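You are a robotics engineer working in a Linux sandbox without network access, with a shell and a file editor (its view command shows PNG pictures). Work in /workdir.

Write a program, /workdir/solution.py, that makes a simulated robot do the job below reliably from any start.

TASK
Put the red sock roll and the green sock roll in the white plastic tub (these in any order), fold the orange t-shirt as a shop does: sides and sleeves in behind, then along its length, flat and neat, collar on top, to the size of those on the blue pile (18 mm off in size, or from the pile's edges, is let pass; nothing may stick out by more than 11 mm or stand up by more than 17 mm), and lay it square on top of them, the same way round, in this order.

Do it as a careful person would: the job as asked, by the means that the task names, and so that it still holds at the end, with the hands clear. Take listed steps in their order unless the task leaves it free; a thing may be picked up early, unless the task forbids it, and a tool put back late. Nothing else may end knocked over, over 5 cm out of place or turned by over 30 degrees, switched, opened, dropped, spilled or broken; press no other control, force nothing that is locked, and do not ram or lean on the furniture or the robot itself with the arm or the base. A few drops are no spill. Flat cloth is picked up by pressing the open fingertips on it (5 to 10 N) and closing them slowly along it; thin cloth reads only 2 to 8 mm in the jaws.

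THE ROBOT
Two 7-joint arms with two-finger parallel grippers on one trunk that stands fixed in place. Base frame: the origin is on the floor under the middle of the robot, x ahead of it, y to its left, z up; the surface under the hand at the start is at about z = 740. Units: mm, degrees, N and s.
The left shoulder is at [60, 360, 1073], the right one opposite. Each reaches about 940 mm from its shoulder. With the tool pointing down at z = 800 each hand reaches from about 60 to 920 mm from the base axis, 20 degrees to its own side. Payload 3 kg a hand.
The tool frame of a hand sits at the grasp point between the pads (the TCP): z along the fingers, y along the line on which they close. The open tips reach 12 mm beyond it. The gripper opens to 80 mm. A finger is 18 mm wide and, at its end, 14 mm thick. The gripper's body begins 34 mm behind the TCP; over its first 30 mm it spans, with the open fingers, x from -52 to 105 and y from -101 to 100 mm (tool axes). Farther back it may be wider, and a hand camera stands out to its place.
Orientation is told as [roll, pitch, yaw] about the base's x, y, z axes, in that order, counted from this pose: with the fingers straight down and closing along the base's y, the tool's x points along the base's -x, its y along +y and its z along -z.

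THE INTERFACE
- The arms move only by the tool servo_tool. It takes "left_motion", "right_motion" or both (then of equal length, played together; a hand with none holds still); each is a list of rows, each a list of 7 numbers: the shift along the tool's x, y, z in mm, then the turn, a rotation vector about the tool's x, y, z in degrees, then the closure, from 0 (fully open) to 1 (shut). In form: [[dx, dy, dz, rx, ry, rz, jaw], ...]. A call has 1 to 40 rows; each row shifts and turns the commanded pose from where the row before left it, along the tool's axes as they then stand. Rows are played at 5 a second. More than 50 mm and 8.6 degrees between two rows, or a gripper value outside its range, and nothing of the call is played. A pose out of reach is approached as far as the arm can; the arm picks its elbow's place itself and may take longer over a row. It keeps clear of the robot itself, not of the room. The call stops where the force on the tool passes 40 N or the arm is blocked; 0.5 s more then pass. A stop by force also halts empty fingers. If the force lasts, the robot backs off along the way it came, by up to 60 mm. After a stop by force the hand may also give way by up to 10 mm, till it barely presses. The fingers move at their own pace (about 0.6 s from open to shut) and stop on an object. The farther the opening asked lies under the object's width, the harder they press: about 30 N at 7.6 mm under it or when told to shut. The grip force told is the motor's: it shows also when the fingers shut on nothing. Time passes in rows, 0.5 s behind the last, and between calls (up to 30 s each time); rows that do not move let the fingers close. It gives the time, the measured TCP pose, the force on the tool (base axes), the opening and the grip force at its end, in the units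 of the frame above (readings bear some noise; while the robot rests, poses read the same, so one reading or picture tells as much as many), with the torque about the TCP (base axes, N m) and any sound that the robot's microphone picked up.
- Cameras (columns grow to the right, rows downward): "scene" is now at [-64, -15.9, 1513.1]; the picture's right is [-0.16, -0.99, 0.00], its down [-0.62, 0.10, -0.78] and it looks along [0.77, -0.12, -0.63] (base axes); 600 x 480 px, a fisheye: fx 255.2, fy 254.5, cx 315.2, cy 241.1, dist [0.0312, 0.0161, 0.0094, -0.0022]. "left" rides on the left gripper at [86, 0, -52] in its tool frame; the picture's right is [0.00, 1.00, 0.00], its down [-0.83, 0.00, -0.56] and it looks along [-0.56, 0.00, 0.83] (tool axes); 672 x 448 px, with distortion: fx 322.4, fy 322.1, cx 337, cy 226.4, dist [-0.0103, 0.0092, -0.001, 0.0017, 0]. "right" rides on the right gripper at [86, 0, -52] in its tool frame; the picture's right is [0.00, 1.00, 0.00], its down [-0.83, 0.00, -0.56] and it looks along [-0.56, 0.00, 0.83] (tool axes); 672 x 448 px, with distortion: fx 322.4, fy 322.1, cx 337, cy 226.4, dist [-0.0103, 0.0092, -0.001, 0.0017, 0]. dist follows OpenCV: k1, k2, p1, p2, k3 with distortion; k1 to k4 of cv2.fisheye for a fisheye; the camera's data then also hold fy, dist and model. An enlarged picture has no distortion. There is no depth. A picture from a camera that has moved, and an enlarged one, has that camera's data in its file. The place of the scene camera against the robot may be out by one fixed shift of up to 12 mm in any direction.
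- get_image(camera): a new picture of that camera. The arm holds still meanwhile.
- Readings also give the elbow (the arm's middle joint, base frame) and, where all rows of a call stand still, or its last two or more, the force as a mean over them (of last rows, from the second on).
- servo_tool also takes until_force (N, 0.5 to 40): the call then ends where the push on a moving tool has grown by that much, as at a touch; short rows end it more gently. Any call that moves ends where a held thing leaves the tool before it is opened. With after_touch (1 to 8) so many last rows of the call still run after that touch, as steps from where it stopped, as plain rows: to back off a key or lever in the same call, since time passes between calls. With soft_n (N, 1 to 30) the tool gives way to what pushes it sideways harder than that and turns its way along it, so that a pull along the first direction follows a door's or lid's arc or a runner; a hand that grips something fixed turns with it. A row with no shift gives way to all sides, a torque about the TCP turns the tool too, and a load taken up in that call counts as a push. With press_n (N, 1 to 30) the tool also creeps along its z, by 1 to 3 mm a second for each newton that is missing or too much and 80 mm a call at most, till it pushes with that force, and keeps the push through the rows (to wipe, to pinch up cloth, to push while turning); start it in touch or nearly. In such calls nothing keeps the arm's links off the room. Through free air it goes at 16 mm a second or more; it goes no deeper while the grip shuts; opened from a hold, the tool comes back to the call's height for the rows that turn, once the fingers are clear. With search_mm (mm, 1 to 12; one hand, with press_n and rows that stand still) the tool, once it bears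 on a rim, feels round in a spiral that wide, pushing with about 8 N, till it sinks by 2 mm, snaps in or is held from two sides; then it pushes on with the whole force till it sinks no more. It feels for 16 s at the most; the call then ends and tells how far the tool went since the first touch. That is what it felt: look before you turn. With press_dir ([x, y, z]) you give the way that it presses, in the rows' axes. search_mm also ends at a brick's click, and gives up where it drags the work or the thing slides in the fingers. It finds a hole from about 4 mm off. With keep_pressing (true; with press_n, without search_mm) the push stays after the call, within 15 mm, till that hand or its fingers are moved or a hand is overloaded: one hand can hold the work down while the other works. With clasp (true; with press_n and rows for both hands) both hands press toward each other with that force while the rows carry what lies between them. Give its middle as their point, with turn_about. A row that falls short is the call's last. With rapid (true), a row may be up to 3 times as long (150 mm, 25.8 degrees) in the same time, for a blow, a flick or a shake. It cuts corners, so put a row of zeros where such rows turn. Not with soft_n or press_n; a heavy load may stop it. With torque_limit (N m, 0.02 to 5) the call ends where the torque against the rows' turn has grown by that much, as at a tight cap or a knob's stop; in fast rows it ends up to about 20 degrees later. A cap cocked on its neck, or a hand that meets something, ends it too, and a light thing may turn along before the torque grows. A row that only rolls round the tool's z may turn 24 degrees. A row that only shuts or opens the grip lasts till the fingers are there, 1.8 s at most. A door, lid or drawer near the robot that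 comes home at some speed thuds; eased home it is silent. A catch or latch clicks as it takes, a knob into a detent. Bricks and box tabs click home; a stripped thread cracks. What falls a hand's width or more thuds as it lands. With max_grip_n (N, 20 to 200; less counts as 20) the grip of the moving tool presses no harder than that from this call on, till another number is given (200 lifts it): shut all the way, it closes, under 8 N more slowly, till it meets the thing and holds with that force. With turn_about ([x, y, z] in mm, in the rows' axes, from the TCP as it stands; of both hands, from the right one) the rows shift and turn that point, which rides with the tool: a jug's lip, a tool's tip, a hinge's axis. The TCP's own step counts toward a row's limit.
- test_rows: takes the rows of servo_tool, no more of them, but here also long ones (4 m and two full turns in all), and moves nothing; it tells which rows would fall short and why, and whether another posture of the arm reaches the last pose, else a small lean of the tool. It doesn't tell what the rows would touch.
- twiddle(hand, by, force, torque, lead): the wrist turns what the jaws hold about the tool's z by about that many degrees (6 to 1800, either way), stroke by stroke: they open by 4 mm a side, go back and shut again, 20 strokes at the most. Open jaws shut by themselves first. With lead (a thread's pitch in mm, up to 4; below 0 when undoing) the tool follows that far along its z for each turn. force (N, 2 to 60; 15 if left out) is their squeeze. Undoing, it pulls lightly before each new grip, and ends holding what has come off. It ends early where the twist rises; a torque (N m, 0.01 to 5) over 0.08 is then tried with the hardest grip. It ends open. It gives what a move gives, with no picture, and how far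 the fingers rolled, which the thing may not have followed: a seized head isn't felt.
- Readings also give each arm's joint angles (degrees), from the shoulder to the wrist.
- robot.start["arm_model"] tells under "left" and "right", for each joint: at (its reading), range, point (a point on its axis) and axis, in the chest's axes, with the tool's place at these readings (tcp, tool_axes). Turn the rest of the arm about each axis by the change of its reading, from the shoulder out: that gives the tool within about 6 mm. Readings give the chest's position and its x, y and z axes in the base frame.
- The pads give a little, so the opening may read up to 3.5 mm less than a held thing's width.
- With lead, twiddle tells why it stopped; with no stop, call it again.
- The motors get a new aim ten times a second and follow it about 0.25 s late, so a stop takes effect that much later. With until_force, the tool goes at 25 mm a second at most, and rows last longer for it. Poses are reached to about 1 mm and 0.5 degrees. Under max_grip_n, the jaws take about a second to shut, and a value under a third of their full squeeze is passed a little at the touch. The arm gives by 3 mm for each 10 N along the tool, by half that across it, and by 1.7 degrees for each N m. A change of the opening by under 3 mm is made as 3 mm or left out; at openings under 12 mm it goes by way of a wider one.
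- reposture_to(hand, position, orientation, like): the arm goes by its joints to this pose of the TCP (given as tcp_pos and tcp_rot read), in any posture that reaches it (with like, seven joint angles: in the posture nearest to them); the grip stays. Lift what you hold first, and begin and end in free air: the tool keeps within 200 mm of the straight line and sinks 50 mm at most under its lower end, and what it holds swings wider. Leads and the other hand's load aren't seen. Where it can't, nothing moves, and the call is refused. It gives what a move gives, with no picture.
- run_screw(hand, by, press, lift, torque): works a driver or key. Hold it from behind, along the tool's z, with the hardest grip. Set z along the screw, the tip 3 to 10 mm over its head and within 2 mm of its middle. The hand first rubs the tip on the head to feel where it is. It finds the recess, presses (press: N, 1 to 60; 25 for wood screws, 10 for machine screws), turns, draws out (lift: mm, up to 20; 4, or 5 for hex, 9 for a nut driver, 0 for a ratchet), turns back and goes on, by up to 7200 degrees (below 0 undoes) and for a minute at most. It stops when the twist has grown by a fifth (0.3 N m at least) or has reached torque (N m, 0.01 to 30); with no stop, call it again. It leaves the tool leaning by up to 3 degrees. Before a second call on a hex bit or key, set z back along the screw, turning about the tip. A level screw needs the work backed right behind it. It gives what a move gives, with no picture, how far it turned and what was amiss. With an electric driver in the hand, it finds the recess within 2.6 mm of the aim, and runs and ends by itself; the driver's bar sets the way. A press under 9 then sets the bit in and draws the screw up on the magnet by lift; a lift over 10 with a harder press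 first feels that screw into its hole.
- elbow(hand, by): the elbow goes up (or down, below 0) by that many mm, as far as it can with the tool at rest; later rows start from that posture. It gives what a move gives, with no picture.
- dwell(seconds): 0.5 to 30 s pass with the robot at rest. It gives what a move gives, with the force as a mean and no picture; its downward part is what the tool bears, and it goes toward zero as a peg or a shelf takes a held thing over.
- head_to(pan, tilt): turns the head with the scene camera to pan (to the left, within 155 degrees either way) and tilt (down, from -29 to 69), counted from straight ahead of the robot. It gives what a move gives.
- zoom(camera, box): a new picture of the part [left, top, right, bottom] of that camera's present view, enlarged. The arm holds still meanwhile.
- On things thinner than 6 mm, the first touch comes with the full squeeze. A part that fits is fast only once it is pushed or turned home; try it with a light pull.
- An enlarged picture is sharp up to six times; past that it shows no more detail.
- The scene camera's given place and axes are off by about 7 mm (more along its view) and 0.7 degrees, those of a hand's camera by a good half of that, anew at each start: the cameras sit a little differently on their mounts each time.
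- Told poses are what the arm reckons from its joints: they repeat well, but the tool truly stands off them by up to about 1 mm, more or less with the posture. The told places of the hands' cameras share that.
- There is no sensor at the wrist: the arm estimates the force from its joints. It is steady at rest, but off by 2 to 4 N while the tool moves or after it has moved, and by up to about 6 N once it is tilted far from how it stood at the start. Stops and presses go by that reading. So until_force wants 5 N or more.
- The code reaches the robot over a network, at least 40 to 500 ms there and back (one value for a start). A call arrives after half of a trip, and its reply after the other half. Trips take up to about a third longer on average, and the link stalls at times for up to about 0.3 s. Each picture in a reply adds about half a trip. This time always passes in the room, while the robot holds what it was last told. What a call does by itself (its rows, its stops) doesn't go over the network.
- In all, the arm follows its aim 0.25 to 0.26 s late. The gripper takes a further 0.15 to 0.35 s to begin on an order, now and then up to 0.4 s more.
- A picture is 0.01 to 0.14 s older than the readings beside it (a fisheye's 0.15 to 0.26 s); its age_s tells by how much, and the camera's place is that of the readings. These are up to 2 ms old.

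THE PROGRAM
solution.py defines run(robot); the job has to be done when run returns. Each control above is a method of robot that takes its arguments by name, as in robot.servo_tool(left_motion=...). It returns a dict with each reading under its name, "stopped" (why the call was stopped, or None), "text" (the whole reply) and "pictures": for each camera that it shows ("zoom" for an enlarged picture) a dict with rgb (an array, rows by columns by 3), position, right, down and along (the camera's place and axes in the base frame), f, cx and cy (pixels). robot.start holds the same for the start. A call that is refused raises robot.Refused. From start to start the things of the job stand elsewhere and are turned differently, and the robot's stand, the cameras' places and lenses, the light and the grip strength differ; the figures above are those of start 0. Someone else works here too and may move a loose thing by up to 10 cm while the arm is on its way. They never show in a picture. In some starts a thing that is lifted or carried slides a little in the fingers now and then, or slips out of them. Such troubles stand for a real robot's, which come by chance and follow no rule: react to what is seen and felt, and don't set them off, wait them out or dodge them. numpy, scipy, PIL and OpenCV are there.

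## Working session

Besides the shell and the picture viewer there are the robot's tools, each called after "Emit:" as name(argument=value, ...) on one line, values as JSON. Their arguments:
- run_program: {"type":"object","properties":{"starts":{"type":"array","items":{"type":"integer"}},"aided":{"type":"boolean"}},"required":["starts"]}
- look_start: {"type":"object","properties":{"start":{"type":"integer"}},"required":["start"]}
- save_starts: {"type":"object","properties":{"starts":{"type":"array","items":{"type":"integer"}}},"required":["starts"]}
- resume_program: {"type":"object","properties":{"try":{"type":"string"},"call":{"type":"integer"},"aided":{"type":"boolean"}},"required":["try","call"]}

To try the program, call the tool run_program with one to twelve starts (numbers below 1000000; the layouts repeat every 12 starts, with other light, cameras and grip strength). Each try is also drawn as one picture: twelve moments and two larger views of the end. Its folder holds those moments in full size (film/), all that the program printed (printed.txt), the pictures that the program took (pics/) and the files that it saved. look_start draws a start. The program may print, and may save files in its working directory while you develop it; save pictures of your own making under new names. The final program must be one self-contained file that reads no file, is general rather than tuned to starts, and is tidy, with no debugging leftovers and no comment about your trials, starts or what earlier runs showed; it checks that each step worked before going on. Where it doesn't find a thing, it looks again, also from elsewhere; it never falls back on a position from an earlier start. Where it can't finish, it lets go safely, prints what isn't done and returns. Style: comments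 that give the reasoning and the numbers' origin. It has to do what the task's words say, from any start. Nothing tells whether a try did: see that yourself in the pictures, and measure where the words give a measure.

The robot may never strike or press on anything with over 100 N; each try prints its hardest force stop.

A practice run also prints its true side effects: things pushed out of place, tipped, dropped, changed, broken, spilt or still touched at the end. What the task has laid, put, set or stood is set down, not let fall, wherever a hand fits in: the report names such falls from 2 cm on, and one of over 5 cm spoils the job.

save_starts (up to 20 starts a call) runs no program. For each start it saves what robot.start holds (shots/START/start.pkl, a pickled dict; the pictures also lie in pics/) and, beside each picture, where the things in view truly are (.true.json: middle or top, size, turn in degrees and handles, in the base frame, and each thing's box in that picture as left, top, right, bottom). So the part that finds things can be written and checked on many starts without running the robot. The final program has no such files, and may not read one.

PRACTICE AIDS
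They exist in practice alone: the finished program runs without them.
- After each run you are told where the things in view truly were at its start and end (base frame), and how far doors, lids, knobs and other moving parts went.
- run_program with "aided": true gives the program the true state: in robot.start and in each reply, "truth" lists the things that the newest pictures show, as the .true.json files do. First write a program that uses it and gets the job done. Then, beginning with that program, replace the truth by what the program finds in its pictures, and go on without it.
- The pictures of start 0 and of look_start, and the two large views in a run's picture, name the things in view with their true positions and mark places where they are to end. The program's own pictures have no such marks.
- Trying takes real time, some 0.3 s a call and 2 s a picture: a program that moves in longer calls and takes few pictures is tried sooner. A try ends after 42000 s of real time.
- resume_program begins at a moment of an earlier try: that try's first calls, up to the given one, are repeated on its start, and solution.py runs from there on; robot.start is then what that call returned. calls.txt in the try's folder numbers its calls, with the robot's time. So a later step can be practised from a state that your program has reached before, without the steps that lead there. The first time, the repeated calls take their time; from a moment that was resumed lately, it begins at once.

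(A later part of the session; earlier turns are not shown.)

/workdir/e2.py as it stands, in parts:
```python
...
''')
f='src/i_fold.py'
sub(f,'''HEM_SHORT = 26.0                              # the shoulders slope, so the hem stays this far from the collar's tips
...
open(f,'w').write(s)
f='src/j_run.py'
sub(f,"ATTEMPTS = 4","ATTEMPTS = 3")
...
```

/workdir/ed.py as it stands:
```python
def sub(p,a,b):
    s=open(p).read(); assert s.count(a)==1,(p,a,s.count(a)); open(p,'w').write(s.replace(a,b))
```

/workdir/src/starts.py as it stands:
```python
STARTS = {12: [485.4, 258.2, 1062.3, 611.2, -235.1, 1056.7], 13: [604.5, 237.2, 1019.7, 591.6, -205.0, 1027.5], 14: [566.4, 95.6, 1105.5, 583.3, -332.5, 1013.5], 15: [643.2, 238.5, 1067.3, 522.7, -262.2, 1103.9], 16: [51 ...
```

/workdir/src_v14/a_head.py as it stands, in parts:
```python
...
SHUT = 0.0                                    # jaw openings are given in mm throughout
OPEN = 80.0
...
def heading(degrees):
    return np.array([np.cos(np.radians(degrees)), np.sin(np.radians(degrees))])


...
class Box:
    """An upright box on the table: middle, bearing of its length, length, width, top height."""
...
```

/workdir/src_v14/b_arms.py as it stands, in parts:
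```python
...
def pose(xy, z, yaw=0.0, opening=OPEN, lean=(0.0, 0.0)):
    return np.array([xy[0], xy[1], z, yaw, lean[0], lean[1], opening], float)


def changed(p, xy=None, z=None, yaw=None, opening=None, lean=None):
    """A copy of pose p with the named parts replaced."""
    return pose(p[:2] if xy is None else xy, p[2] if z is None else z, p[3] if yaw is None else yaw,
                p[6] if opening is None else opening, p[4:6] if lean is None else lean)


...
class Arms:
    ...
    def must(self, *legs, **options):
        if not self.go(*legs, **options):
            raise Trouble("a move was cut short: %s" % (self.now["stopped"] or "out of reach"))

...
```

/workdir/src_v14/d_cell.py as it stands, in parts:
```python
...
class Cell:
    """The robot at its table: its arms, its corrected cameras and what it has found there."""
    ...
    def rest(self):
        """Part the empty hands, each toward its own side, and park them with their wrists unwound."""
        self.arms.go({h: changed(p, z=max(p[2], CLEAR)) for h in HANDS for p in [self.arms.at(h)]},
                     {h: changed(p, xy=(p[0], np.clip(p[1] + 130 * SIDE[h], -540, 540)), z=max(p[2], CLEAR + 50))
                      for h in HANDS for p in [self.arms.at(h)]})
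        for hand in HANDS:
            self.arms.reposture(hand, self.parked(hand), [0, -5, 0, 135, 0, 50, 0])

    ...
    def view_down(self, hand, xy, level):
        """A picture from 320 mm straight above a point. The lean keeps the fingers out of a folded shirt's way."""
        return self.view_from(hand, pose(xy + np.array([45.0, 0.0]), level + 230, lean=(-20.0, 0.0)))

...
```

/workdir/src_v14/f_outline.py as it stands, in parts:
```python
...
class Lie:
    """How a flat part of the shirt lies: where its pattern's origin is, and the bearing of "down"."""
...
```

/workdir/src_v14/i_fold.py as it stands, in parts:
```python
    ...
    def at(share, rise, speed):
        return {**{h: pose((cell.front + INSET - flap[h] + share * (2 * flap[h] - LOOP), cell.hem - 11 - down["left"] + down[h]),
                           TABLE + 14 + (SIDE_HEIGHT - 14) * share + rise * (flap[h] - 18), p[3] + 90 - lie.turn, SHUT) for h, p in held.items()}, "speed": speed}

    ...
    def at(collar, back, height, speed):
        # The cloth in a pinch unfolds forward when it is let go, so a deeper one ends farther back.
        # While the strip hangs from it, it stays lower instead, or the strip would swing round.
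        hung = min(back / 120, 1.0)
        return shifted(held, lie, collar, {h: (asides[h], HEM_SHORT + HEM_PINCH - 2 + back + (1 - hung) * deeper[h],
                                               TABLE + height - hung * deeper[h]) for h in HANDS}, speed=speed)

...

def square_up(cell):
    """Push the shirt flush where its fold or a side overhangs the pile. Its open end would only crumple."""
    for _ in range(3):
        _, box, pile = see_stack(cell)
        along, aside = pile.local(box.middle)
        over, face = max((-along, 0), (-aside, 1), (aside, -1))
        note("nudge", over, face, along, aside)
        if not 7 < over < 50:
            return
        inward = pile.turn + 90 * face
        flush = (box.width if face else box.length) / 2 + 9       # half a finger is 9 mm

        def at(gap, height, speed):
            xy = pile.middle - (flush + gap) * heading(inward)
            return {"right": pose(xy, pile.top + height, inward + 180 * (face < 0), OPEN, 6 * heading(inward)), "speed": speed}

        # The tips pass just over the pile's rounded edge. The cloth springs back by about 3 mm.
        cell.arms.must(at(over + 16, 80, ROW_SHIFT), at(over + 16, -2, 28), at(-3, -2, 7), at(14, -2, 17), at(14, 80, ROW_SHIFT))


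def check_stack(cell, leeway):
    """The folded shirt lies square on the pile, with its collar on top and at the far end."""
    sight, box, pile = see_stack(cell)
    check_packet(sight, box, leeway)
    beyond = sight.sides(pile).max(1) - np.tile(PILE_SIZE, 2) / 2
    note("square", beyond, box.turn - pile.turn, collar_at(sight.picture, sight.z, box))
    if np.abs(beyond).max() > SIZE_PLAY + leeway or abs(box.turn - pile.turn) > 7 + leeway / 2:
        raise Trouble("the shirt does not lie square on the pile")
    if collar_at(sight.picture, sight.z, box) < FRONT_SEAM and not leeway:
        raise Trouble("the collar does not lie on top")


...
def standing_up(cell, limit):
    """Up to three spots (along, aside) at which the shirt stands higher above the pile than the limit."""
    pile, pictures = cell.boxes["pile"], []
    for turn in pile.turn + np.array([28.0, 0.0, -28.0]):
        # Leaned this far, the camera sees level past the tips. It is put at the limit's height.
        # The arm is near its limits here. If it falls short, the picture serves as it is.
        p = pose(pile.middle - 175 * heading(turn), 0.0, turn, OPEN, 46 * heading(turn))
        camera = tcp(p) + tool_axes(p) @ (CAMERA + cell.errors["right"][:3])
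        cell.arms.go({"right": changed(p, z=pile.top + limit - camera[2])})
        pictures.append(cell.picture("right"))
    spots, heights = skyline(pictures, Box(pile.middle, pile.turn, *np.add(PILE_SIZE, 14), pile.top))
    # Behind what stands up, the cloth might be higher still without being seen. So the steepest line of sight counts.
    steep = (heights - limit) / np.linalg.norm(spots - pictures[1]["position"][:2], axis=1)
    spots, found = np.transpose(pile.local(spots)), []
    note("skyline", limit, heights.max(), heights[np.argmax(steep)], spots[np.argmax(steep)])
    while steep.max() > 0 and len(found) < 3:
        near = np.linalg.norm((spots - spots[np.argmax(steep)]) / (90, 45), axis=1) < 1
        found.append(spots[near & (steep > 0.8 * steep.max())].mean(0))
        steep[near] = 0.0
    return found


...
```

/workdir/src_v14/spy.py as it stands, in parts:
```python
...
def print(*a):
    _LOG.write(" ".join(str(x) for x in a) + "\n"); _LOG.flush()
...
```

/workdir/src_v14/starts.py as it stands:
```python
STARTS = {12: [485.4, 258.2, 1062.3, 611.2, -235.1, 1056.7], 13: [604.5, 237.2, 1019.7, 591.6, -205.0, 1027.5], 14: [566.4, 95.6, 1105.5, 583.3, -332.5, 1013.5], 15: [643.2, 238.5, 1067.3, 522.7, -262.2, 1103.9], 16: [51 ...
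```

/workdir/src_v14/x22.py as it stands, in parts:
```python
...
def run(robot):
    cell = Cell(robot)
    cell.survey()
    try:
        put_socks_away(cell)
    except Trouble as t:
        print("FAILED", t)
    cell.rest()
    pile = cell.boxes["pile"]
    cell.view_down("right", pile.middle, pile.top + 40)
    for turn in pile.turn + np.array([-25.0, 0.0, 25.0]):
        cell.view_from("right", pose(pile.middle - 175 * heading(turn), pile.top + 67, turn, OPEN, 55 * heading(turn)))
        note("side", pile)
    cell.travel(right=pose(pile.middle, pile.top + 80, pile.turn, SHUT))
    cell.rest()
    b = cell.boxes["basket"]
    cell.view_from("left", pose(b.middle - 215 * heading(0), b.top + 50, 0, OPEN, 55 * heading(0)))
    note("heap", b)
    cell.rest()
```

```bash
cd /workdir && python3 - <<'E'
from ed import sub
s=open('src/i_fold.py').read()
a=s.index('def square_up(cell):'); b=s.index('def check_stack')
s=s[:a]+s[b:]
open('src/i_fold.py','w').write(s)
sub('src/i_fold.py','''    for turn in pile.turn + np.array([28.0, 0.0, -28.0]):
        # Leaned this far, the camera sees level past the tips. It is put at the limit's height.
        # The arm is near its limits here. If it falls short, the picture serves as it is.
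        p = pose(pile.middle - 175 * heading(turn), 0.0, turn, OPEN, 46 * heading(turn))
''','''    for turn in pile.turn + np.array([-25.0, 0.0, 25.0]):
        p = pose(pile.middle - 175 * heading(turn), 0.0, turn, OPEN, LEAN * heading(turn))
''')
sub('src/j_run.py','''    square_up(cell)
''','')
E
cat > src/x24.py <<'E'

def note(what, *a):
    print(what, *[str(np.round(np.array(x, float), 0).tolist()) for x in a])
HEAD = False
def which(robot):
    for n, p in STARTS.items():
        if np.linalg.norm(np.array(p) - np.r_[robot.start["left_tcp_pos"], robot.start["right_tcp_pos"]]) < 2: return n
def run(robot):
    global LEAN
    n = which(robot); k = n % 12
    LEAN = 55.0 if k % 2 else 48.0
    cell = Cell(robot); cell.front = cell.arms.front = 530.0
    cell.rest()
    for x, y, t in [[(668, -200, 7), (675, -338, 0)], [(690, -215, 0), (682, -528, -7)], [(672, -190, 3), (694, -392, 15)], [(668, -225, -3), (675, -483, -4)], [(685, -205, 4), (696, -320, 2)], [(660, -205, 4), (660, -430, 0)]][k // 2]:
        pile = cell.boxes["pile"] = Box((x, y), t, 231, 208, 781.0)
        print("pile", x, y, t, LEAN)
        try:
            cell.view_down("right", pile.middle, pile.top + 40)
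            for spot in ((106, 60), (-72, -68), (100, -80)):
                standing_up(cell, 34.0)
                above = pose(Lie(pile.middle, pile.turn).at((-spot[1], spot[0])), pile.top + 80, pile.turn, SHUT)
                cell.arms.must({"right": changed(cell.arms.at("right"), z=above[2])}, {"right": above}, {"right": changed(above, z=pile.top + 30)})
                cell.arms.must({"right": above})
        except Trouble as t:
            print("FAILED", t)
        cell.rest()
E
./build.sh src/starts.py src/x24.py; python3 - <<'E'
import re,glob
for d in sorted(glob.glob('/workdir/runs/029_start*')):
    out=[];on=False
    for l in open(d+'/log.txt'):
        if l.startswith('laying'): on=True
        if not on: continue
        if 'press_n' in l: out.append('p')
        m=re.search(r' top (\d+)',l)
        if m and 'get_i' in l and (not out or out[-1]!=int(m[1])-781): out.append(int(m[1])-781)
    print(d[-7:],' '.join(map(str,out)))
E
```

```text
start12 41 40 p p 39 p p p 38 p p p 37 p p p 37 p p p 35 p p p 35 34 p p 34 p p p 31 p
start13 36 p p 35 p p p 35 p p p 35 p p p 34 p p p 34 p p p 34 35 p
start14 44 p p 43 p p p 43 p p p 42 p p p 42 p p p 42 p p p 42
start15 54 53 p p 53 p p p 53 p p p 52 p p p 52 p p p 52 p p p 51 50 p p 50 p p
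start16 34 35 p p 34 p p p 34 p p p 34 p p p 34 p p p 34 p p p 34 33 p p 33 p p p 33 p p
start17 39 p p 38 p p p 38 p p p 38 p p p 38 p p p 38 p p p 38 p p 38 p p p 38 p p p
start18 35 p p 35 p p p 35 p p p 34 p p p 33 p p p 33 p p p 33 p p 33 p p p 33 p
start19 38 35 p p 30 p p p 27 p p p 28 p p p 27 p p p 27 p p p 27 p p 26 p p p 26 p p p 27 p p p
start32 35 p p 35 p p p 35 p p p 35 p p p 34 p p p 34 p p p 34 p p 34 p p p 34 p p p 34 p
start33 47 p p 47 p p p 45 p p p 45 p p p 44 p p p 43 p p p 43 p p
start34 53 p p 52 p p p 51 p p p 51 p p p 51 p p p 49 p p p 48 p p 48 p p p 46 p p p
start35 37 p p 37 p p p 37 p p p 37 p p p 37 p p p 37 p p p 37 p p 37 p p p 37 p p p 37 p p p 37 p p
```

Emit:
run_program(starts=[24,25,26,27,28,29,30,31,32,33,34,35], aided=true)

```text
start 24: the program ran to its end; ended at 97 s after 61 calls; force stops 0; side effects: none; picture: runs/030_start24/film.png
truly, at the start (base frame, mm): red sock roll middle [627.0, -194.0, 762.0], turned -79.0 degrees; tub top [941.0, -318.0, 744.0], turned -84.0 degrees; green sock roll middle [760.0, -197.0, 762.0], turned -99.0 degrees; orange t-shirt middle [735.0, 362.0, 769.0], its own corners (two of the hem, then the upper outer ends) [[723.0, 277.0, 746.0], [768.0, 355.0, 758.0], [633.0, 356.0, 745.0], [806.0, 336.0, 745.0]], the middle of its top edge [659.0, 440.0, 747.0], 19% lying open; folded blue t-shirt middle [698.0, -389.0, 771.0], turned -75.0 degrees; folded blue t-shirt middle [705.0, -393.0, 750.0], turned -77.0 degrees; grey laundry basket middle [733.0, 370.0, 770.0], turned -99.0 degrees
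truly, at the end (base frame, mm): red sock roll middle [627.0, -194.0, 762.0], turned -79.0 degrees; tub top [941.0, -318.0, 744.0], turned -84.0 degrees; green sock roll middle [760.0, -197.0, 762.0], turned -99.0 degrees; orange t-shirt middle [735.0, 362.0, 769.0], its own corners (two of the hem, then the upper outer ends) [[723.0, 277.0, 746.0], [768.0, 355.0, 758.0], [633.0, 356.0, 745.0], [806.0, 336.0, 745.0]], the middle of its top edge [659.0, 440.0, 747.0], 19% lying open; folded blue t-shirt middle [698.0, -389.0, 771.0], turned -75.0 degrees; folded blue t-shirt middle [705.0, -393.0, 750.0], turned -77.0 degrees; grey laundry basket middle [733.0, 370.0, 770.0], turned -99.0 degrees

start 25: the program ran to its end; ended at 86 s after 61 calls; force stops 0; side effects: none; picture: runs/030_start25/film.png
truly, at the start (base frame, mm): red sock roll middle [669.0, -173.0, 762.0], turned -75.0 degrees; tub top [917.0, -275.0, 744.0], turned -90.0 degrees; green sock roll middle [767.0, -191.0, 762.0], turned -98.0 degrees; orange t-shirt middle [742.0, 318.0, 769.0], its own corners (two of the hem, then the upper outer ends) [[737.0, 233.0, 746.0], [774.0, 314.0, 758.0], [641.0, 304.0, 745.0], [814.0, 297.0, 745.0]], the middle of its top edge [660.0, 390.0, 747.0], 19% lying open; folded blue t-shirt middle [685.0, -374.0, 771.0], turned -83.0 degrees; grey laundry basket middle [739.0, 326.0, 770.0], turned -94.0 degrees; folded blue t-shirt middle [692.0, -378.0, 750.0], turned -86.0 degrees; white plastic tub middle [917.0, -275.0, 762.0], turned -90.0 degrees
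truly, at the end (base frame, mm): red sock roll middle [669.0, -173.0, 762.0], turned -75.0 degrees; tub top [917.0, -275.0, 744.0], turned -90.0 degrees; green sock roll middle [767.0, -191.0, 762.0], turned -98.0 degrees; orange t-shirt middle [742.0, 318.0, 769.0], its own corners (two of the hem, then the upper outer ends) [[737.0, 233.0, 746.0], [774.0, 314.0, 758.0], [641.0, 304.0, 745.0], [814.0, 297.0, 745.0]], the middle of its top edge [660.0, 390.0, 747.0], 19% lying open; folded blue t-shirt middle [685.0, -374.0, 771.0], turned -83.0 degrees; folded blue t-shirt middle [692.0, -378.0, 750.0], turned -86.0 degrees; grey laundry basket middle [739.0, 326.0, 770.0], turned -94.0 degrees

start 26: the program ran to its end; ended at 89 s after 61 calls; force stops 0; side effects: none; picture: runs/030_start26/film.png
truly, at the start (base frame, mm): red sock roll middle [624.0, -332.0, 762.0], turned -104.0 degrees; tub top [936.0, -455.0, 744.0], turned -86.0 degrees; green sock roll middle [750.0, -349.0, 762.0], turned -94.0 degrees; orange t-shirt middle [712.0, 191.0, 769.0], its own corners (two of the hem, then the upper outer ends) [[716.0, 105.0, 746.0], [744.0, 190.0, 758.0], [613.0, 165.0, 745.0], [785.0, 178.0, 745.0]], the middle of its top edge [622.0, 253.0, 747.0], 19% lying open; grey laundry basket middle [708.0, 198.0, 770.0], turned -88.0 degrees
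truly, at the end (base frame, mm): red sock roll middle [624.0, -332.0, 762.0], turned -104.0 degrees; tub top [936.0, -455.0, 744.0], turned -86.0 degrees; green sock roll middle [750.0, -349.0, 762.0], turned -94.0 degrees; orange t-shirt middle [712.0, 191.0, 769.0], its own corners (two of the hem, then the upper outer ends) [[716.0, 105.0, 746.0], [744.0, 190.0, 758.0], [613.0, 165.0, 745.0], [785.0, 178.0, 745.0]], the middle of its top edge [622.0, 253.0, 747.0], 19% lying open; folded blue t-shirt middle [683.0, -526.0, 771.0], turned -97.0 degrees; folded blue t-shirt middle [689.0, -532.0, 750.0], turned -100.0 degrees

start 27: the program ran to its end; ended at 89 s after 61 calls; force stops 0; side effects: none; picture: runs/030_start27/film.png
truly, at the start (base frame, mm): red sock roll middle [621.0, -221.0, 762.0], turned -62.0 degrees; tub top [927.0, -335.0, 744.0], turned -83.0 degrees; green sock roll middle [744.0, -229.0, 762.0], turned -93.0 degrees; orange t-shirt middle [711.0, 285.0, 769.0], its own corners (two of the hem, then the upper outer ends) [[713.0, 199.0, 746.0], [744.0, 283.0, 758.0], [612.0, 262.0, 745.0], [785.0, 270.0, 745.0]], the middle of its top edge [624.0, 350.0, 747.0], 19% lying open; folded blue t-shirt middle [693.0, -427.0, 771.0], turned -89.0 degrees; folded blue t-shirt middle [699.0, -432.0, 750.0], turned -92.0 degrees; grey laundry basket middle [708.0, 292.0, 770.0], turned -90.0 degrees; white plastic tub middle [927.0, -335.0, 762.0], turned -83.0 degrees
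truly, at the end (base frame, mm): red sock roll middle [621.0, -221.0, 762.0], turned -62.0 degrees; tub top [927.0, -335.0, 744.0], turned -83.0 degrees; green sock roll middle [692.0, -171.0, 762.0], turned -82.0 degrees; orange t-shirt middle [711.0, 285.0, 769.0], its own corners (two of the hem, then the upper outer ends) [[713.0, 199.0, 746.0], [744.0, 283.0, 758.0], [612.0, 262.0, 745.0], [785.0, 270.0, 745.0]], the middle of its top edge [624.0, 350.0, 747.0], 19% lying open; folded blue t-shirt middle [693.0, -427.0, 771.0], turned -89.0 degrees; folded blue t-shirt middle [699.0, -432.0, 750.0], turned -92.0 degrees; grey laundry basket middle [708.0, 292.0, 770.0], turned -90.0 degrees

start 28: the program ran to its end; ended at 91 s after 61 calls; force stops 0; side effects: none; picture: runs/030_start28/film.png
truly, at the start (base frame, mm): red sock roll middle [613.0, -292.0, 762.0], turned -109.0 degrees; tub top [947.0, -403.0, 744.0], turned -96.0 degrees; green sock roll middle [747.0, -297.0, 762.0], turned -94.0 degrees; orange t-shirt middle [723.0, 261.0, 769.0], its own corners (two of the hem, then the upper outer ends) [[707.0, 177.0, 746.0], [755.0, 253.0, 758.0], [621.0, 259.0, 745.0], [792.0, 232.0, 745.0]], the middle of its top edge [650.0, 342.0, 747.0], 19% lying open; grey laundry basket middle [721.0, 269.0, 770.0], turned -101.0 degrees; folded blue t-shirt middle [678.0, -482.0, 771.0], turned -95.0 degrees; folded blue t-shirt middle [684.0, -488.0, 750.0], turned -98.0 degrees
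truly, at the end (base frame, mm): red sock roll middle [613.0, -292.0, 762.0], turned -109.0 degrees; tub top [947.0, -403.0, 744.0], turned -96.0 degrees; green sock roll middle [747.0, -297.0, 762.0], turned -94.0 degrees; orange t-shirt middle [723.0, 261.0, 769.0], its own corners (two of the hem, then the upper outer ends) [[707.0, 177.0, 746.0], [755.0, 253.0, 758.0], [621.0, 259.0, 745.0], [792.0, 232.0, 745.0]], the middle of its top edge [650.0, 342.0, 747.0], 19% lying open; folded blue t-shirt middle [678.0, -482.0, 771.0], turned -95.0 degrees; folded blue t-shirt middle [684.0, -488.0, 750.0], turned -98.0 degrees

start 29: the program ran to its end; ended at 78 s after 61 calls; force stops 0; side effects: none; picture: runs/030_start29/film.png
truly, at the start (base frame, mm): red sock roll middle [625.0, -230.0, 762.0], turned -109.0 degrees; tub top [920.0, -368.0, 744.0], turned -102.0 degrees; green sock roll middle [771.0, -240.0, 762.0], turned -78.0 degrees; orange t-shirt middle [737.0, 255.0, 769.0], its own corners (two of the hem, then the upper outer ends) [[726.0, 170.0, 746.0], [769.0, 248.0, 758.0], [635.0, 247.0, 745.0], [807.0, 229.0, 745.0]], the middle of its top edge [660.0, 332.0, 747.0], 19% lying open; grey laundry basket middle [734.0, 263.0, 770.0], turned -98.0 degrees; folded blue t-shirt middle [683.0, -414.0, 771.0], turned -87.0 degrees; folded blue t-shirt middle [690.0, -419.0, 750.0], turned -90.0 degrees
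truly, at the end (base frame, mm): red sock roll middle [625.0, -230.0, 762.0], turned -109.0 degrees; tub top [920.0, -368.0, 744.0], turned -102.0 degrees; green sock roll middle [709.0, -224.0, 762.0], turned -63.0 degrees; orange t-shirt middle [737.0, 255.0, 769.0], its own corners (two of the hem, then the upper outer ends) [[726.0, 170.0, 746.0], [769.0, 248.0, 758.0], [635.0, 247.0, 745.0], [807.0, 229.0, 745.0]], the middle of its top edge [660.0, 332.0, 747.0], 19% lying open; folded blue t-shirt middle [683.0, -414.0, 771.0], turned -87.0 degrees; folded blue t-shirt middle [690.0, -419.0, 750.0], turned -90.0 degrees

start 30: the program ran to its end; ended at 88 s after 61 calls; force stops 0; side effects: none; picture: runs/030_start30/film.png
truly, at the start (base frame, mm): red sock roll middle [637.0, -39.0, 762.0], turned -91.0 degrees; tub top [935.0, -177.0, 744.0], turned -83.0 degrees; green sock roll middle [760.0, -32.0, 762.0], turned -113.0 degrees; orange t-shirt middle [716.0, 459.0, 769.0], its own corners (two of the hem, then the upper outer ends) [[712.0, 373.0, 746.0], [749.0, 455.0, 758.0], [615.0, 442.0, 745.0], [788.0, 439.0, 745.0]], the middle of its top edge [633.0, 529.0, 747.0], 19% lying open; folded blue t-shirt middle [699.0, -215.0, 771.0], turned -89.0 degrees; folded blue t-shirt middle [705.0, -220.0, 750.0], turned -91.0 degrees; grey laundry basket middle [713.0, 466.0, 770.0], turned -93.0 degrees
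truly, at the end (base frame, mm): red sock roll middle [637.0, -39.0, 762.0], turned -91.0 degrees; tub top [935.0, -177.0, 744.0], turned -83.0 degrees; green sock roll middle [760.0, -32.0, 762.0], turned -113.0 degrees; orange t-shirt middle [716.0, 459.0, 769.0], its own corners (two of the hem, then the upper outer ends) [[712.0, 373.0, 746.0], [749.0, 455.0, 758.0], [615.0, 442.0, 745.0], [788.0, 439.0, 745.0]], the middle of its top edge [633.0, 529.0, 747.0], 19% lying open; grey laundry basket middle [713.0, 466.0, 770.0], turned -93.0 degrees; folded blue t-shirt middle [699.0, -215.0, 771.0], turned -89.0 degrees; folded blue t-shirt middle [705.0, -220.0, 750.0], turned -91.0 degrees

start 31: the program ran to its end; ended at 104 s after 61 calls; force stops 0; side effects: none; picture: runs/030_start31/film.png
truly, at the start (base frame, mm): red sock roll middle [656.0, -175.0, 762.0], turned -72.0 degrees; tub top [940.0, -283.0, 744.0], turned -90.0 degrees; green sock roll middle [746.0, -181.0, 762.0], turned -96.0 degrees; orange t-shirt middle [736.0, 309.0, 769.0], its own corners (two of the hem, then the upper outer ends) [[728.0, 224.0, 746.0], [769.0, 304.0, 758.0], [635.0, 298.0, 745.0], [808.0, 286.0, 745.0]], the middle of its top edge [657.0, 384.0, 747.0], 19% lying open; folded blue t-shirt middle [698.0, -394.0, 771.0], turned -82.0 degrees; folded blue t-shirt middle [705.0, -399.0, 750.0], turned -85.0 degrees; grey laundry basket middle [734.0, 317.0, 770.0], turned -96.0 degrees
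truly, at the end (base frame, mm): red sock roll middle [656.0, -175.0, 762.0], turned -72.0 degrees; tub top [940.0, -283.0, 744.0], turned -90.0 degrees; green sock roll middle [746.0, -181.0, 762.0], turned -96.0 degrees; orange t-shirt middle [736.0, 309.0, 769.0], its own corners (two of the hem, then the upper outer ends) [[728.0, 224.0, 746.0], [769.0, 304.0, 758.0], [635.0, 298.0, 745.0], [808.0, 286.0, 745.0]], the middle of its top edge [657.0, 384.0, 747.0], 19% lying open; folded blue t-shirt middle [698.0, -394.0, 771.0], turned -82.0 degrees; folded blue t-shirt middle [705.0, -399.0, 750.0], turned -85.0 degrees; grey laundry basket middle [734.0, 317.0, 770.0], turned -96.0 degrees

start 32: the program ran to its end; ended at 61 s after 44 calls; force stops 0; side effects: none; picture: runs/030_start32/film.png
truly, at the start (base frame, mm): red sock roll middle [635.0, -121.0, 762.0], turned -111.0 degrees; tub top [943.0, -264.0, 744.0], turned -96.0 degrees; green sock roll middle [737.0, -150.0, 762.0], turned -106.0 degrees; orange t-shirt middle [738.0, 391.0, 769.0], its own corners (two of the hem, then the upper outer ends) [[744.0, 305.0, 746.0], [771.0, 391.0, 758.0], [640.0, 363.0, 745.0], [813.0, 379.0, 745.0]], the middle of its top edge [648.0, 452.0, 747.0], 19% lying open; folded blue t-shirt middle [699.0, -315.0, 771.0], turned -89.0 degrees; folded blue t-shirt middle [705.0, -320.0, 750.0], turned -91.0 degrees; grey laundry basket middle [735.0, 398.0, 770.0], turned -87.0 degrees; white plastic tub middle [943.0, -264.0, 762.0], turned -96.0 degrees
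truly, at the end (base frame, mm): red sock roll middle [635.0, -121.0, 762.0], turned -111.0 degrees; tub top [943.0, -264.0, 744.0], turned -96.0 degrees; green sock roll middle [737.0, -150.0, 762.0], turned -106.0 degrees; orange t-shirt middle [738.0, 391.0, 769.0], its own corners (two of the hem, then the upper outer ends) [[744.0, 305.0, 746.0], [771.0, 391.0, 758.0], [640.0, 363.0, 745.0], [813.0, 379.0, 745.0]], the middle of its top edge [648.0, 452.0, 747.0], 19% lying open; grey laundry basket middle [735.0, 398.0, 770.0], turned -87.0 degrees; folded blue t-shirt middle [699.0, -315.0, 771.0], turned -89.0 degrees; folded blue t-shirt middle [705.0, -320.0, 750.0], turned -91.0 degrees

start 33: the program ran to its end; ended at 114 s after 61 calls; force stops 0; side effects: none; picture: runs/030_start33/film.png
truly, at the start (base frame, mm): red sock roll middle [640.0, -228.0, 762.0], turned -105.0 degrees; tub top [937.0, -328.0, 744.0], turned -93.0 degrees; green sock roll middle [754.0, -268.0, 762.0], turned -98.0 degrees; orange t-shirt middle [724.0, 301.0, 769.0], its own corners (two of the hem, then the upper outer ends) [[732.0, 216.0, 746.0], [756.0, 302.0, 758.0], [626.0, 271.0, 745.0], [798.0, 292.0, 745.0]], the middle of its top edge [631.0, 360.0, 747.0], 19% lying open; grey laundry basket middle [720.0, 309.0, 770.0], turned -85.0 degrees
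truly, at the end (base frame, mm): red sock roll middle [640.0, -228.0, 762.0], turned -105.0 degrees; tub top [937.0, -328.0, 744.0], turned -93.0 degrees; green sock roll middle [754.0, -268.0, 762.0], turned -98.0 degrees; orange t-shirt middle [724.0, 301.0, 769.0], its own corners (two of the hem, then the upper outer ends) [[732.0, 216.0, 746.0], [756.0, 302.0, 758.0], [626.0, 271.0, 745.0], [798.0, 292.0, 745.0]], the middle of its top edge [631.0, 360.0, 747.0], 19% lying open; folded blue t-shirt middle [698.0, -431.0, 771.0], turned -88.0 degrees; folded blue t-shirt middle [705.0, -437.0, 750.0], turned -90.0 degrees; grey laundry basket middle [720.0, 309.0, 770.0], turned -85.0 degrees

start 34: the program ran to its end; ended at 80 s after 61 calls; force stops 0; side effects: none; picture: runs/030_start34/film.png
truly, at the start (base frame, mm): red sock roll middle [655.0, -141.0, 762.0], turned -112.0 degrees; tub top [909.0, -249.0, 744.0], turned -92.0 degrees; green sock roll middle [777.0, -132.0, 762.0], turned -106.0 degrees; orange t-shirt middle [724.0, 407.0, 769.0], its own corners (two of the hem, then the upper outer ends) [[737.0, 322.0, 746.0], [756.0, 410.0, 758.0], [628.0, 370.0, 745.0], [799.0, 402.0, 745.0]], the middle of its top edge [628.0, 458.0, 747.0], 19% lying open; folded blue t-shirt middle [677.0, -334.0, 771.0], turned -90.0 degrees; folded blue t-shirt middle [683.0, -340.0, 750.0], turned -93.0 degrees; grey laundry basket middle [719.0, 414.0, 770.0], turned -81.0 degrees; white plastic tub middle [909.0, -249.0, 762.0], turned -92.0 degrees
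truly, at the end (base frame, mm): red sock roll middle [655.0, -141.0, 762.0], turned -112.0 degrees; tub top [909.0, -249.0, 744.0], turned -92.0 degrees; green sock roll middle [777.0, -132.0, 762.0], turned -106.0 degrees; orange t-shirt middle [724.0, 407.0, 769.0], its own corners (two of the hem, then the upper outer ends) [[737.0, 322.0, 746.0], [756.0, 410.0, 758.0], [628.0, 370.0, 745.0], [799.0, 402.0, 745.0]], the middle of its top edge [628.0, 458.0, 747.0], 19% lying open; grey laundry basket middle [719.0, 414.0, 770.0], turned -81.0 degrees; folded blue t-shirt middle [677.0, -334.0, 771.0], turned -90.0 degrees; folded blue t-shirt middle [683.0, -340.0, 750.0], turned -93.0 degrees

start 35: the program ran to its end; ended at 85 s after 61 calls; force stops 0; side effects: none; picture: runs/030_start35/film.png
truly, at the start (base frame, mm): red sock roll middle [615.0, -332.0, 762.0], turned -116.0 degrees; tub top [941.0, -440.0, 744.0], turned -83.0 degrees; green sock roll middle [757.0, -322.0, 762.0], turned -107.0 degrees; orange t-shirt middle [723.0, 219.0, 769.0], its own corners (two of the hem, then the upper outer ends) [[718.0, 133.0, 746.0], [755.0, 215.0, 758.0], [622.0, 203.0, 745.0], [795.0, 199.0, 745.0]], the middle of its top edge [640.0, 290.0, 747.0], 19% lying open; folded blue t-shirt middle [681.0, -510.0, 771.0], turned -89.0 degrees; folded blue t-shirt middle [688.0, -515.0, 750.0], turned -91.0 degrees; grey laundry basket middle [720.0, 227.0, 770.0], turned -94.0 degrees
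truly, at the end (base frame, mm): red sock roll middle [615.0, -332.0, 762.0], turned -116.0 degrees; tub top [941.0, -440.0, 744.0], turned -83.0 degrees; green sock roll middle [757.0, -322.0, 762.0], turned -107.0 degrees; orange t-shirt middle [723.0, 219.0, 769.0], its own corners (two of the hem, then the upper outer ends) [[718.0, 133.0, 746.0], [755.0, 215.0, 758.0], [622.0, 203.0, 745.0], [795.0, 199.0, 745.0]], the middle of its top edge [640.0, 290.0, 747.0], 19% lying open; folded blue t-shirt middle [681.0, -510.0, 771.0], turned -89.0 degrees; folded blue t-shirt middle [688.0, -515.0, 750.0], turned -91.0 degrees
```

```bash
cd /workdir; for d in runs/030_start*; do echo "$d $(grep -E '^pile|FAILED|Traceback' $d/log.txt | tr '\n' ';') short=$(grep -c 'out of reach' $d/log.txt)"; grep -E 'out of reach|stopped|blocked' $d/log.txt | cut -c1-220 | head -4; done
```

```text
runs/030_start24 pile 668 -200 7 48.0;pile 675 -338 0 48.0; short=6
  #8 servo t=14.7(+1.9) w=35 4r  R[ 489 -181  845][  0 -47  -6] w80.0 F[1 1 1] e[  95  -93 1258] right hand out of reach, approached as far as the arm can: row 3 (row 3: joint 6 at its end (1 is at the shoulder); short b
  #10 servo t=16.2(+1.5) w=39 5r  R[ 489 -181  845][  0 -47  -6] w80.0 F[1 1 1] e[  95  -93 1258] right hand out of reach, approached as far as the arm can: row 1 (row 1: joint 6 at its end (1 is at the shoulder); short 
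  #16 servo t=26.6(+2.7) w=62 4r  R[ 489 -180  846][  0 -47  -6] w80.0 F[ 1  2 -1] e[  88  -87 1250] right hand out of reach, approached as far as the arm can: row 3 (row 3: joint 6 at its end (1 is at the shoulder); sho
  #18 servo t=28.1(+1.5) w=67 5r  R[ 488 -182  847][ -1 -47  -6] w80.0 F[ 1  2 -1] e[  87  -87 1250] right hand out of reach, approached as far as the arm can: row 1 (row 1: joint 6 at its end (1 is at the shoulder); sho
runs/030_start25 pile 668 -200 7 55.0;pile 675 -338 0 55.0; short=7
  #8 servo t=13.7(+1.3) w=35 4r  R[ 489 -175  855][  0 -54  -8] w80.0 F[ 0 -1 -1] e[  52  -67 1216] right hand out of reach, approached as far as the arm can: row 2 (row 2: joint 6 at its end (1 is at the shoulder); shor
  #10 servo t=14.7(+1.0) w=39 5r  R[ 489 -176  856][  0 -54  -8] w80.0 F[1 0 0] e[  48  -64 1212] right hand out of reach, approached as far as the arm can: row 1 (row 1: joint 6 at its end (1 is at the shoulder); short 
  #16 servo t=22.4(+1.2) w=59 4r  R[ 489 -174  856][  0 -54  -8] w79.8 F[ 3 -1  0] e[  32  -55 1186] right hand out of reach, approached as far as the arm can: row 2 (row 2: joint 6 at its end (1 is at the shoulder); sho
  #18 servo t=23.6(+1.2) w=63 5r  R[ 489 -175  856][ -1 -54  -8] w79.8 F[ 2 -2 -1] e[  47  -64 1210] right hand out of reach, approached as far as the arm can: row 1 (row 1: joint 6 at its end (1 is at the shoulder); sho
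runs/030_start26 pile 690 -215 0 48.0;pile 682 -528 -7 48.0; short=0
runs/030_start27 pile 690 -215 0 55.0;pile 682 -528 -7 55.0; short=0
runs/030_start28 pile 672 -190 3 48.0;pile 694 -392 15 48.0; short=0
runs/030_start29 pile 672 -190 3 55.0;pile 694 -392 15 55.0; short=0
runs/030_start30 pile 668 -225 -3 48.0;pile 675 -483 -4 48.0; short=0
  #61 repos t=88.2(+1.9) w=218 right [ 674 -632  920][  8   4 -20] e[ 352 -326 1214] q[ 22  58 -67  88  59  80 -35] the right wrist leant on something, up to 26 N stopped (right hand): the arm was blocked; the commanded 
runs/030_start31 pile 668 -225 -3 55.0;pile 675 -483 -4 55.0; short=0
runs/030_start32 pile 685 -205 4 48.0;FAILED a move was cut short: out of reach;pile 696 -320 2 48.0; short=2
  #12 servo t=18.3(+1.1) w=50 11r  R[ 530 -302  838][  4 -53  33] w80.0 F[ 1 -1  1] e[ 212 -623 1193] right hand out of reach, approached as far as the arm can: row 1 (row 1: joint 6 at its end (1 is at the shoulder); sh
FAILED a move was cut short: out of reach
runs/030_start33 pile 685 -205 4 55.0;pile 696 -320 2 55.0; short=0
runs/030_start34 pile 660 -205 4 48.0;pile 660 -430 0 48.0; short=0
runs/030_start35 pile 660 -205 4 55.0;pile 660 -430 0 55.0; short=0
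```

```bash
cd /workdir; sed -n 1,20p runs/030_start32/log.txt | cut -c1-260 | sed 's/TRUTH.*//'; tail -22 runs/030_start30/log.txt | cut -c1-330 | sed 's/TRUTH.*//'; grep repos runs/030_start*/log.txt | grep right | cut -c1-160 | tail -40
```

```text
  #1 servo t=1.4(+1.4) w=3 4r  L[ 554  370 1020][0 0 0] w80.0 F[-1  1  1] e[ 111  361 1396] R[ 640 -328 1021][0 0 0] w80.0 F[ 1 -1  0] e[ 188 -353 1373] 
  #2 repos t=3.4(+2.0) w=7 left [ 500  539 1042][0 0 0] e[  78  380 1398] q[-10 -11 -12 135  -3  56 -20] 
  #3 repos t=4.7(+1.3) w=10 right [ 499 -540 1042][0 0 0] e[  77 -382 1398] q[ -9 -11 -13 135  -3  56 -20] 
pile 685 -205 4 48.0
  #4 servo t=7.1(+2.4) w=16 9r  R[ 735 -205 1061][ 0 18  0] w80.0 F[ 3  1 -1] e[ 337 -306 1237] 
  #5 get_i t=7.1(+0.0) w=18 right BLUE [699.0, -315.0] -89.0
  #6 servo t=10.6(+3.5) w=25 9r  R[ 514 -138  845][  1 -48 -21] w80.0 F[-1 -2  0] e[  58  -77 1236] 
  #7 get_i t=10.6(+0.0) w=26 right BLUE [699.0, -315.0] -89.0
  #8 servo t=15.1(+4.5) w=37 3r  R[ 504 -210  848][ -5 -43   2] w80.0 F[2 0 1] e[ 148 -135 1292] 
  #9 get_i t=15.1(+0.0) w=39 right BLUE [699.0, -315.0] -89.0
  #10 servo t=17.2(+2.1) w=46 4r  R[ 530 -303  838][  4 -53  33] w80.0 F[ 2 -3  1] e[ 212 -623 1194] 
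  #11 get_i t=17.2(+0.0) w=47 right BLUE [699.0, -315.0] -89.0
skyline 34.0 23.0 23.0 [-125.0, 108.0]
  #12 servo t=18.3(+1.1) w=50 11r  R[ 530 -302  838][  4 -53  33] w80.0 F[ 1 -1  1] e[ 212 -623 1193] right hand out of reach, approached as far as the arm can: row 1 (row 1: joint 6 at its end (1 is at the shoulder); short by 30.0 mm and 4.0 degrees)
FAILED a move was cut short: out of reach
  #13 servo t=20.5(+2.2) w=54 4r  L[ 500  542 1042][0 0 0] w80.0 F[0 2 0] e[  79  381 1398] R[ 529 -431  912][  4 -53  33] w80.0 F[ 1 -3  2] e[  62 -635 1250] 
  #14 repos t=21.3(+0.8) w=56 left [ 499  541 1042][0 0 0] e[  77  381 1398] q[-10 -11 -12 135  -3  56 -20] 
  #15 repos t=25.1(+3.8) w=64 right [ 500 -540 1042][0 0 0] e[  78 -380 1398] q[-10 -11 -12 135  -3  56 -20] 
pile 696 -320 2 48.0
  #16 servo t=27.2(+2.1) w=68 7r  R[ 746 -321 1064][ 0 19  0] w80.0 F[0 0 1] e[ 339 -346 1242] 
  #42 servo t=64.4(+1.1) w=159 2r  R[ 785 -430  872][ 0  0 -4] w0.0 F[ 1  1 -1] e[ 354 -223 1111] 
  #43 servo t=66.5(+2.1) w=163 7r  R[ 514 -395  844][  0 -48 -29] w79.5 F[-1  0  0] e[  72  -34 1075] 
  #44 get_i t=66.5(+0.0) w=165 right BLUE [699.0, -215.0] -89.0
  #45 servo t=68.2(+1.7) w=168 3r  R[ 491 -470  844][  0 -48  -4] w79.5 F[-1 -1  1] e[ 151  -47 1096] 
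  #46 get_i t=68.2(+0.0) w=169 right BLUE [699.0, -215.0] -89.0
  #47 servo t=70.0(+1.8) w=173 4r  R[ 502 -548  844][  0 -48  21] w79.5 F[-1 -2  1] e[ 303 -147 1118] 
  #48 get_i t=70.0(+0.0) w=174 right BLUE [699.0, -215.0] -89.0
skyline 34.0 23.0 23.0 [-122.0, -114.0]
  #49 servo t=73.1(+3.1) w=181 10r  R[ 598 -547  823][ 0  0 -4] w0.0 F[-1 -2  0] e[ 321 -166 1106] 
  #50 servo t=74.2(+1.1) w=183 2r  R[ 599 -545  873][ 0  0 -4] w0.0 F[ 0  0 -1] e[ 315 -163 1128] 
  #51 servo t=76.3(+2.1) w=189 7r  R[ 512 -396  844][  0 -48 -29] w80.1 F[ 0 -2  0] e[  70  -34 1075] 
  #52 get_i t=76.3(+0.0) w=190 right BLUE [699.0, -215.0] -89.0
  #53 servo t=78.3(+2.0) w=194 4r  R[ 492 -470  844][  0 -48  -4] w80.1 F[ 0 -2  0] e[ 150  -46 1085] 
  #54 get_i t=78.3(+0.0) w=196 right BLUE [699.0, -215.0] -89.0
  #55 servo t=79.8(+1.5) w=199 3r  R[ 503 -548  845][  0 -48  21] w80.1 F[ 0 -1  1] e[ 302 -145 1116] 
  #56 get_i t=79.8(+0.0) w=201 right BLUE [699.0, -215.0] -89.0
skyline 34.0 24.0 24.0 [-118.0, -114.0]
  #57 servo t=82.9(+3.1) w=207 10r  R[ 770 -571  822][ 0  0 -4] w0.0 F[ 1  0 -1] e[ 381 -299 1085] 
  #58 servo t=84.1(+1.2) w=209 2r  R[ 769 -570  872][ 0  0 -4] w0.0 F[ 1  0 -1] e[ 378 -294 1107] 
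  #59 servo t=85.4(+1.3) w=212 3r  L[ 500  540 1042][0 0 0] w80.1 F[1 1 0] e[  79  380 1398] R[ 769 -540  917][ 0  0 -4] w0.0 F[ 0  0 -1] e[ 370 -275 1131] 
  #60 repos t=86.3(+0.9) w=214 left [ 500  540 1042][0 0 0] e[  78  380 1398] q[-11 -10 -11 135  -2  56 -20] 
  #61 repos t=88.2(+1.9) w=218 right [ 674 -632  920][  8   4 -20] e[ 352 -326 1214] q[ 22  58 -67  88  59  80 -35] the right wrist leant on something, up to 26 N stopped (right hand): the arm was blocked; the commanded pose is now the measured one
runs/030_start24/log.txt:  #3 repos t=5.6(+1.6) w=12 right [ 499 -540 1042][0 0 0] e[  77 -382 1398] q[ -9 -11 -13 135  -3  56 -20] 
runs/030_start24/log.txt:  #32 repos t=51.1(+2.4) w=125 right [ 500 -540 1042][0 0 0] e[  79 -378 1399] q[-12 -10 -10 135  -2  56 -21] 
runs/030_start24/log.txt:  #61 repos t=97.0(+4.3) w=234 right [ 500 -540 1042][0 0 0] e[  78 -382 1398] q[ -9 -11 -13 135  -3  56 -20] 
runs/030_start25/log.txt:  #3 repos t=5.2(+2.1) w=13 right [ 500 -539 1042][0 0 0] e[  78 -381 1398] q[ -9 -11 -13 135  -3  56 -20] 
runs/030_start25/log.txt:  #32 repos t=42.1(+2.3) w=112 right [ 500 -540 1042][0 0 0] e[  79 -377 1399] q[-14 -10  -8 135  -2  55 -21] 
runs/030_start25/log.txt:  #61 repos t=85.7(+4.0) w=219 right [ 500 -540 1042][0 0 0] e[  78 -382 1398] q[ -8 -10 -13 135  -3  56 -20] 
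runs/030_start26/log.txt:  #3 repos t=5.4(+2.0) w=12 right [ 500 -540 1042][0 0 0] e[  78 -380 1399] q[-11 -11 -11 135  -3  55 -20] 
runs/030_start26/log.txt:  #32 repos t=47.2(+3.4) w=120 right [ 500 -540 1042][0 0 0] e[  78 -381 1398] q[ -9 -11 -12 135  -3  56 -20] 
runs/030_start26/log.txt:  #61 repos t=89.3(+4.1) w=227 right [ 500 -540 1042][0 0 0] e[  78 -381 1398] q[-10 -11 -12 135  -3  56 -20] 
runs/030_start27/log.txt:  #3 repos t=5.0(+1.3) w=12 right [ 500 -540 1042][0 0 0] e[  78 -380 1398] q[-10 -10 -12 135  -2  56 -20] 
runs/030_start27/log.txt:  #32 repos t=47.4(+3.3) w=126 right [ 500 -540 1042][0 0 0] e[  77 -381 1398] q[-10 -11 -12 135  -3  55 -20] 
runs/030_start27/log.txt:  #61 repos t=88.7(+3.3) w=228 right [ 500 -540 1042][0 0 0] e[  77 -381 1398] q[ -9 -11 -13 135  -3  56 -20] 
runs/030_start28/log.txt:  #3 repos t=5.1(+2.0) w=11 right [ 501 -539 1042][0 0 0] e[  78 -381 1398] q[ -9 -10 -13 135  -3  56 -20] 
runs/030_start28/log.txt:  #32 repos t=48.7(+3.4) w=126 right [ 500 -540 1042][0 0 0] e[  78 -381 1398] q[-10 -11 -12 135  -3  56 -20] 
runs/030_start28/log.txt:  #61 repos t=90.5(+3.4) w=228 right [ 500 -540 1042][0 0 0] e[  77 -381 1398] q[ -9 -11 -12 135  -3  55 -20] 
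runs/030_start29/log.txt:  #3 repos t=4.2(+1.2) w=9 right [ 500 -541 1042][0 0 0] e[  76 -384 1398] q[ -7 -11 -15 135  -3  56 -20] 
runs/030_start29/log.txt:  #32 repos t=41.4(+3.2) w=110 right [ 499 -540 1042][0 0 0] e[  77 -381 1398] q[ -9 -11 -13 135  -3  56 -20] 
runs/030_start29/log.txt:  #61 repos t=77.9(+3.2) w=211 right [ 500 -540 1042][0 0 0] e[  77 -381 1398] q[ -9 -11 -13 135  -3  55 -20] 
runs/030_start30/log.txt:  #3 repos t=5.5(+2.5) w=12 right [ 500 -539 1042][0 0 0] e[  77 -382 1398] q[ -9 -11 -13 135  -3  56 -20] 
runs/030_start30/log.txt:  #32 repos t=50.3(+3.6) w=124 right [ 500 -539 1042][0 0 0] e[  78 -381 1398] q[ -9 -11 -13 135  -3  56 -20] 
runs/030_start30/log.txt:  #61 repos t=88.2(+1.9) w=218 right [ 674 -632  920][  8   4 -20] e[ 352 -326 1214] q[ 22  58 -67  88  59  80 -35] the right wrist lea
runs/030_start31/log.txt:  #3 repos t=6.0(+2.1) w=12 right [ 501 -539 1042][0 0 0] e[  78 -383 1398] q[ -8 -11 -14 135  -3  56 -20] 
runs/030_start31/log.txt:  #32 repos t=57.1(+4.2) w=140 right [ 500 -540 1042][0 0 0] e[  78 -381 1398] q[ -9 -11 -13 135  -3  56 -20] 
runs/030_start31/log.txt:  #61 repos t=104.2(+3.5) w=250 right [ 500 -539 1042][0 0 0] e[  78 -381 1398] q[ -9 -11 -13 135  -3  56 -20] 
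runs/030_start32/log.txt:  #3 repos t=4.7(+1.3) w=10 right [ 499 -540 1042][0 0 0] e[  77 -382 1398] q[ -9 -11 -13 135  -3  56 -20] 
runs/030_start32/log.txt:  #15 repos t=25.1(+3.8) w=64 right [ 500 -540 1042][0 0 0] e[  78 -380 1398] q[-10 -11 -12 135  -3  56 -20] 
runs/030_start32/log.txt:  #44 repos t=61.1(+3.3) w=159 right [ 500 -540 1042][0 0 0] e[  77 -381 1398] q[ -9 -11 -13 135  -3  56 -20] 
runs/030_start33/log.txt:  #3 repos t=6.0(+1.8) w=13 right [ 501 -540 1042][0 0 0] e[  77 -386 1398] q[ -5 -11 -17 135  -4  56 -19] 
runs/030_start33/log.txt:  #32 repos t=59.5(+4.4) w=149 right [ 500 -540 1042][0 0 0] e[  79 -381 1398] q[-10 -10 -12 135  -2  56 -20] 
runs/030_start33/log.txt:  #61 repos t=113.7(+4.4) w=273 right [ 500 -540 1042][0 0 0] e[  78 -380 1398] q[-10 -11 -12 135  -2  55 -21] 
runs/030_start34/log.txt:  #3 repos t=5.6(+2.1) w=11 right [ 501 -539 1042][0 0 0] e[  76 -385 1398] q[ -5 -11 -17 135  -4  55 -19] 
runs/030_start34/log.txt:  #32 repos t=43.7(+3.2) w=111 right [ 500 -540 1042][0 0 0] e[  78 -381 1398] q[-10 -10 -12 135  -3  56 -20] 
runs/030_start34/log.txt:  #61 repos t=80.1(+3.2) w=205 right [ 501 -540 1042][0 0 0] e[  78 -381 1398] q[ -9 -10 -13 135  -3  55 -20] 
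runs/030_start35/log.txt:  #3 repos t=4.9(+1.8) w=13 right [ 499 -540 1042][0 0 0] e[  79 -377 1399] q[-13 -11  -9 135  -2  55 -21] 
runs/030_start35/log.txt:  #32 repos t=45.7(+3.2) w=126 right [ 501 -540 1042][0 0 0] e[  78 -381 1398] q[-10 -11 -12 135  -3  56 -20] 
runs/030_start35/log.txt:  #61 repos t=85.4(+3.3) w=230 right [ 500 -539 1042][0 0 0] e[  78 -382 1398] q[ -8 -11 -14 135  -3  56 -20] 
```

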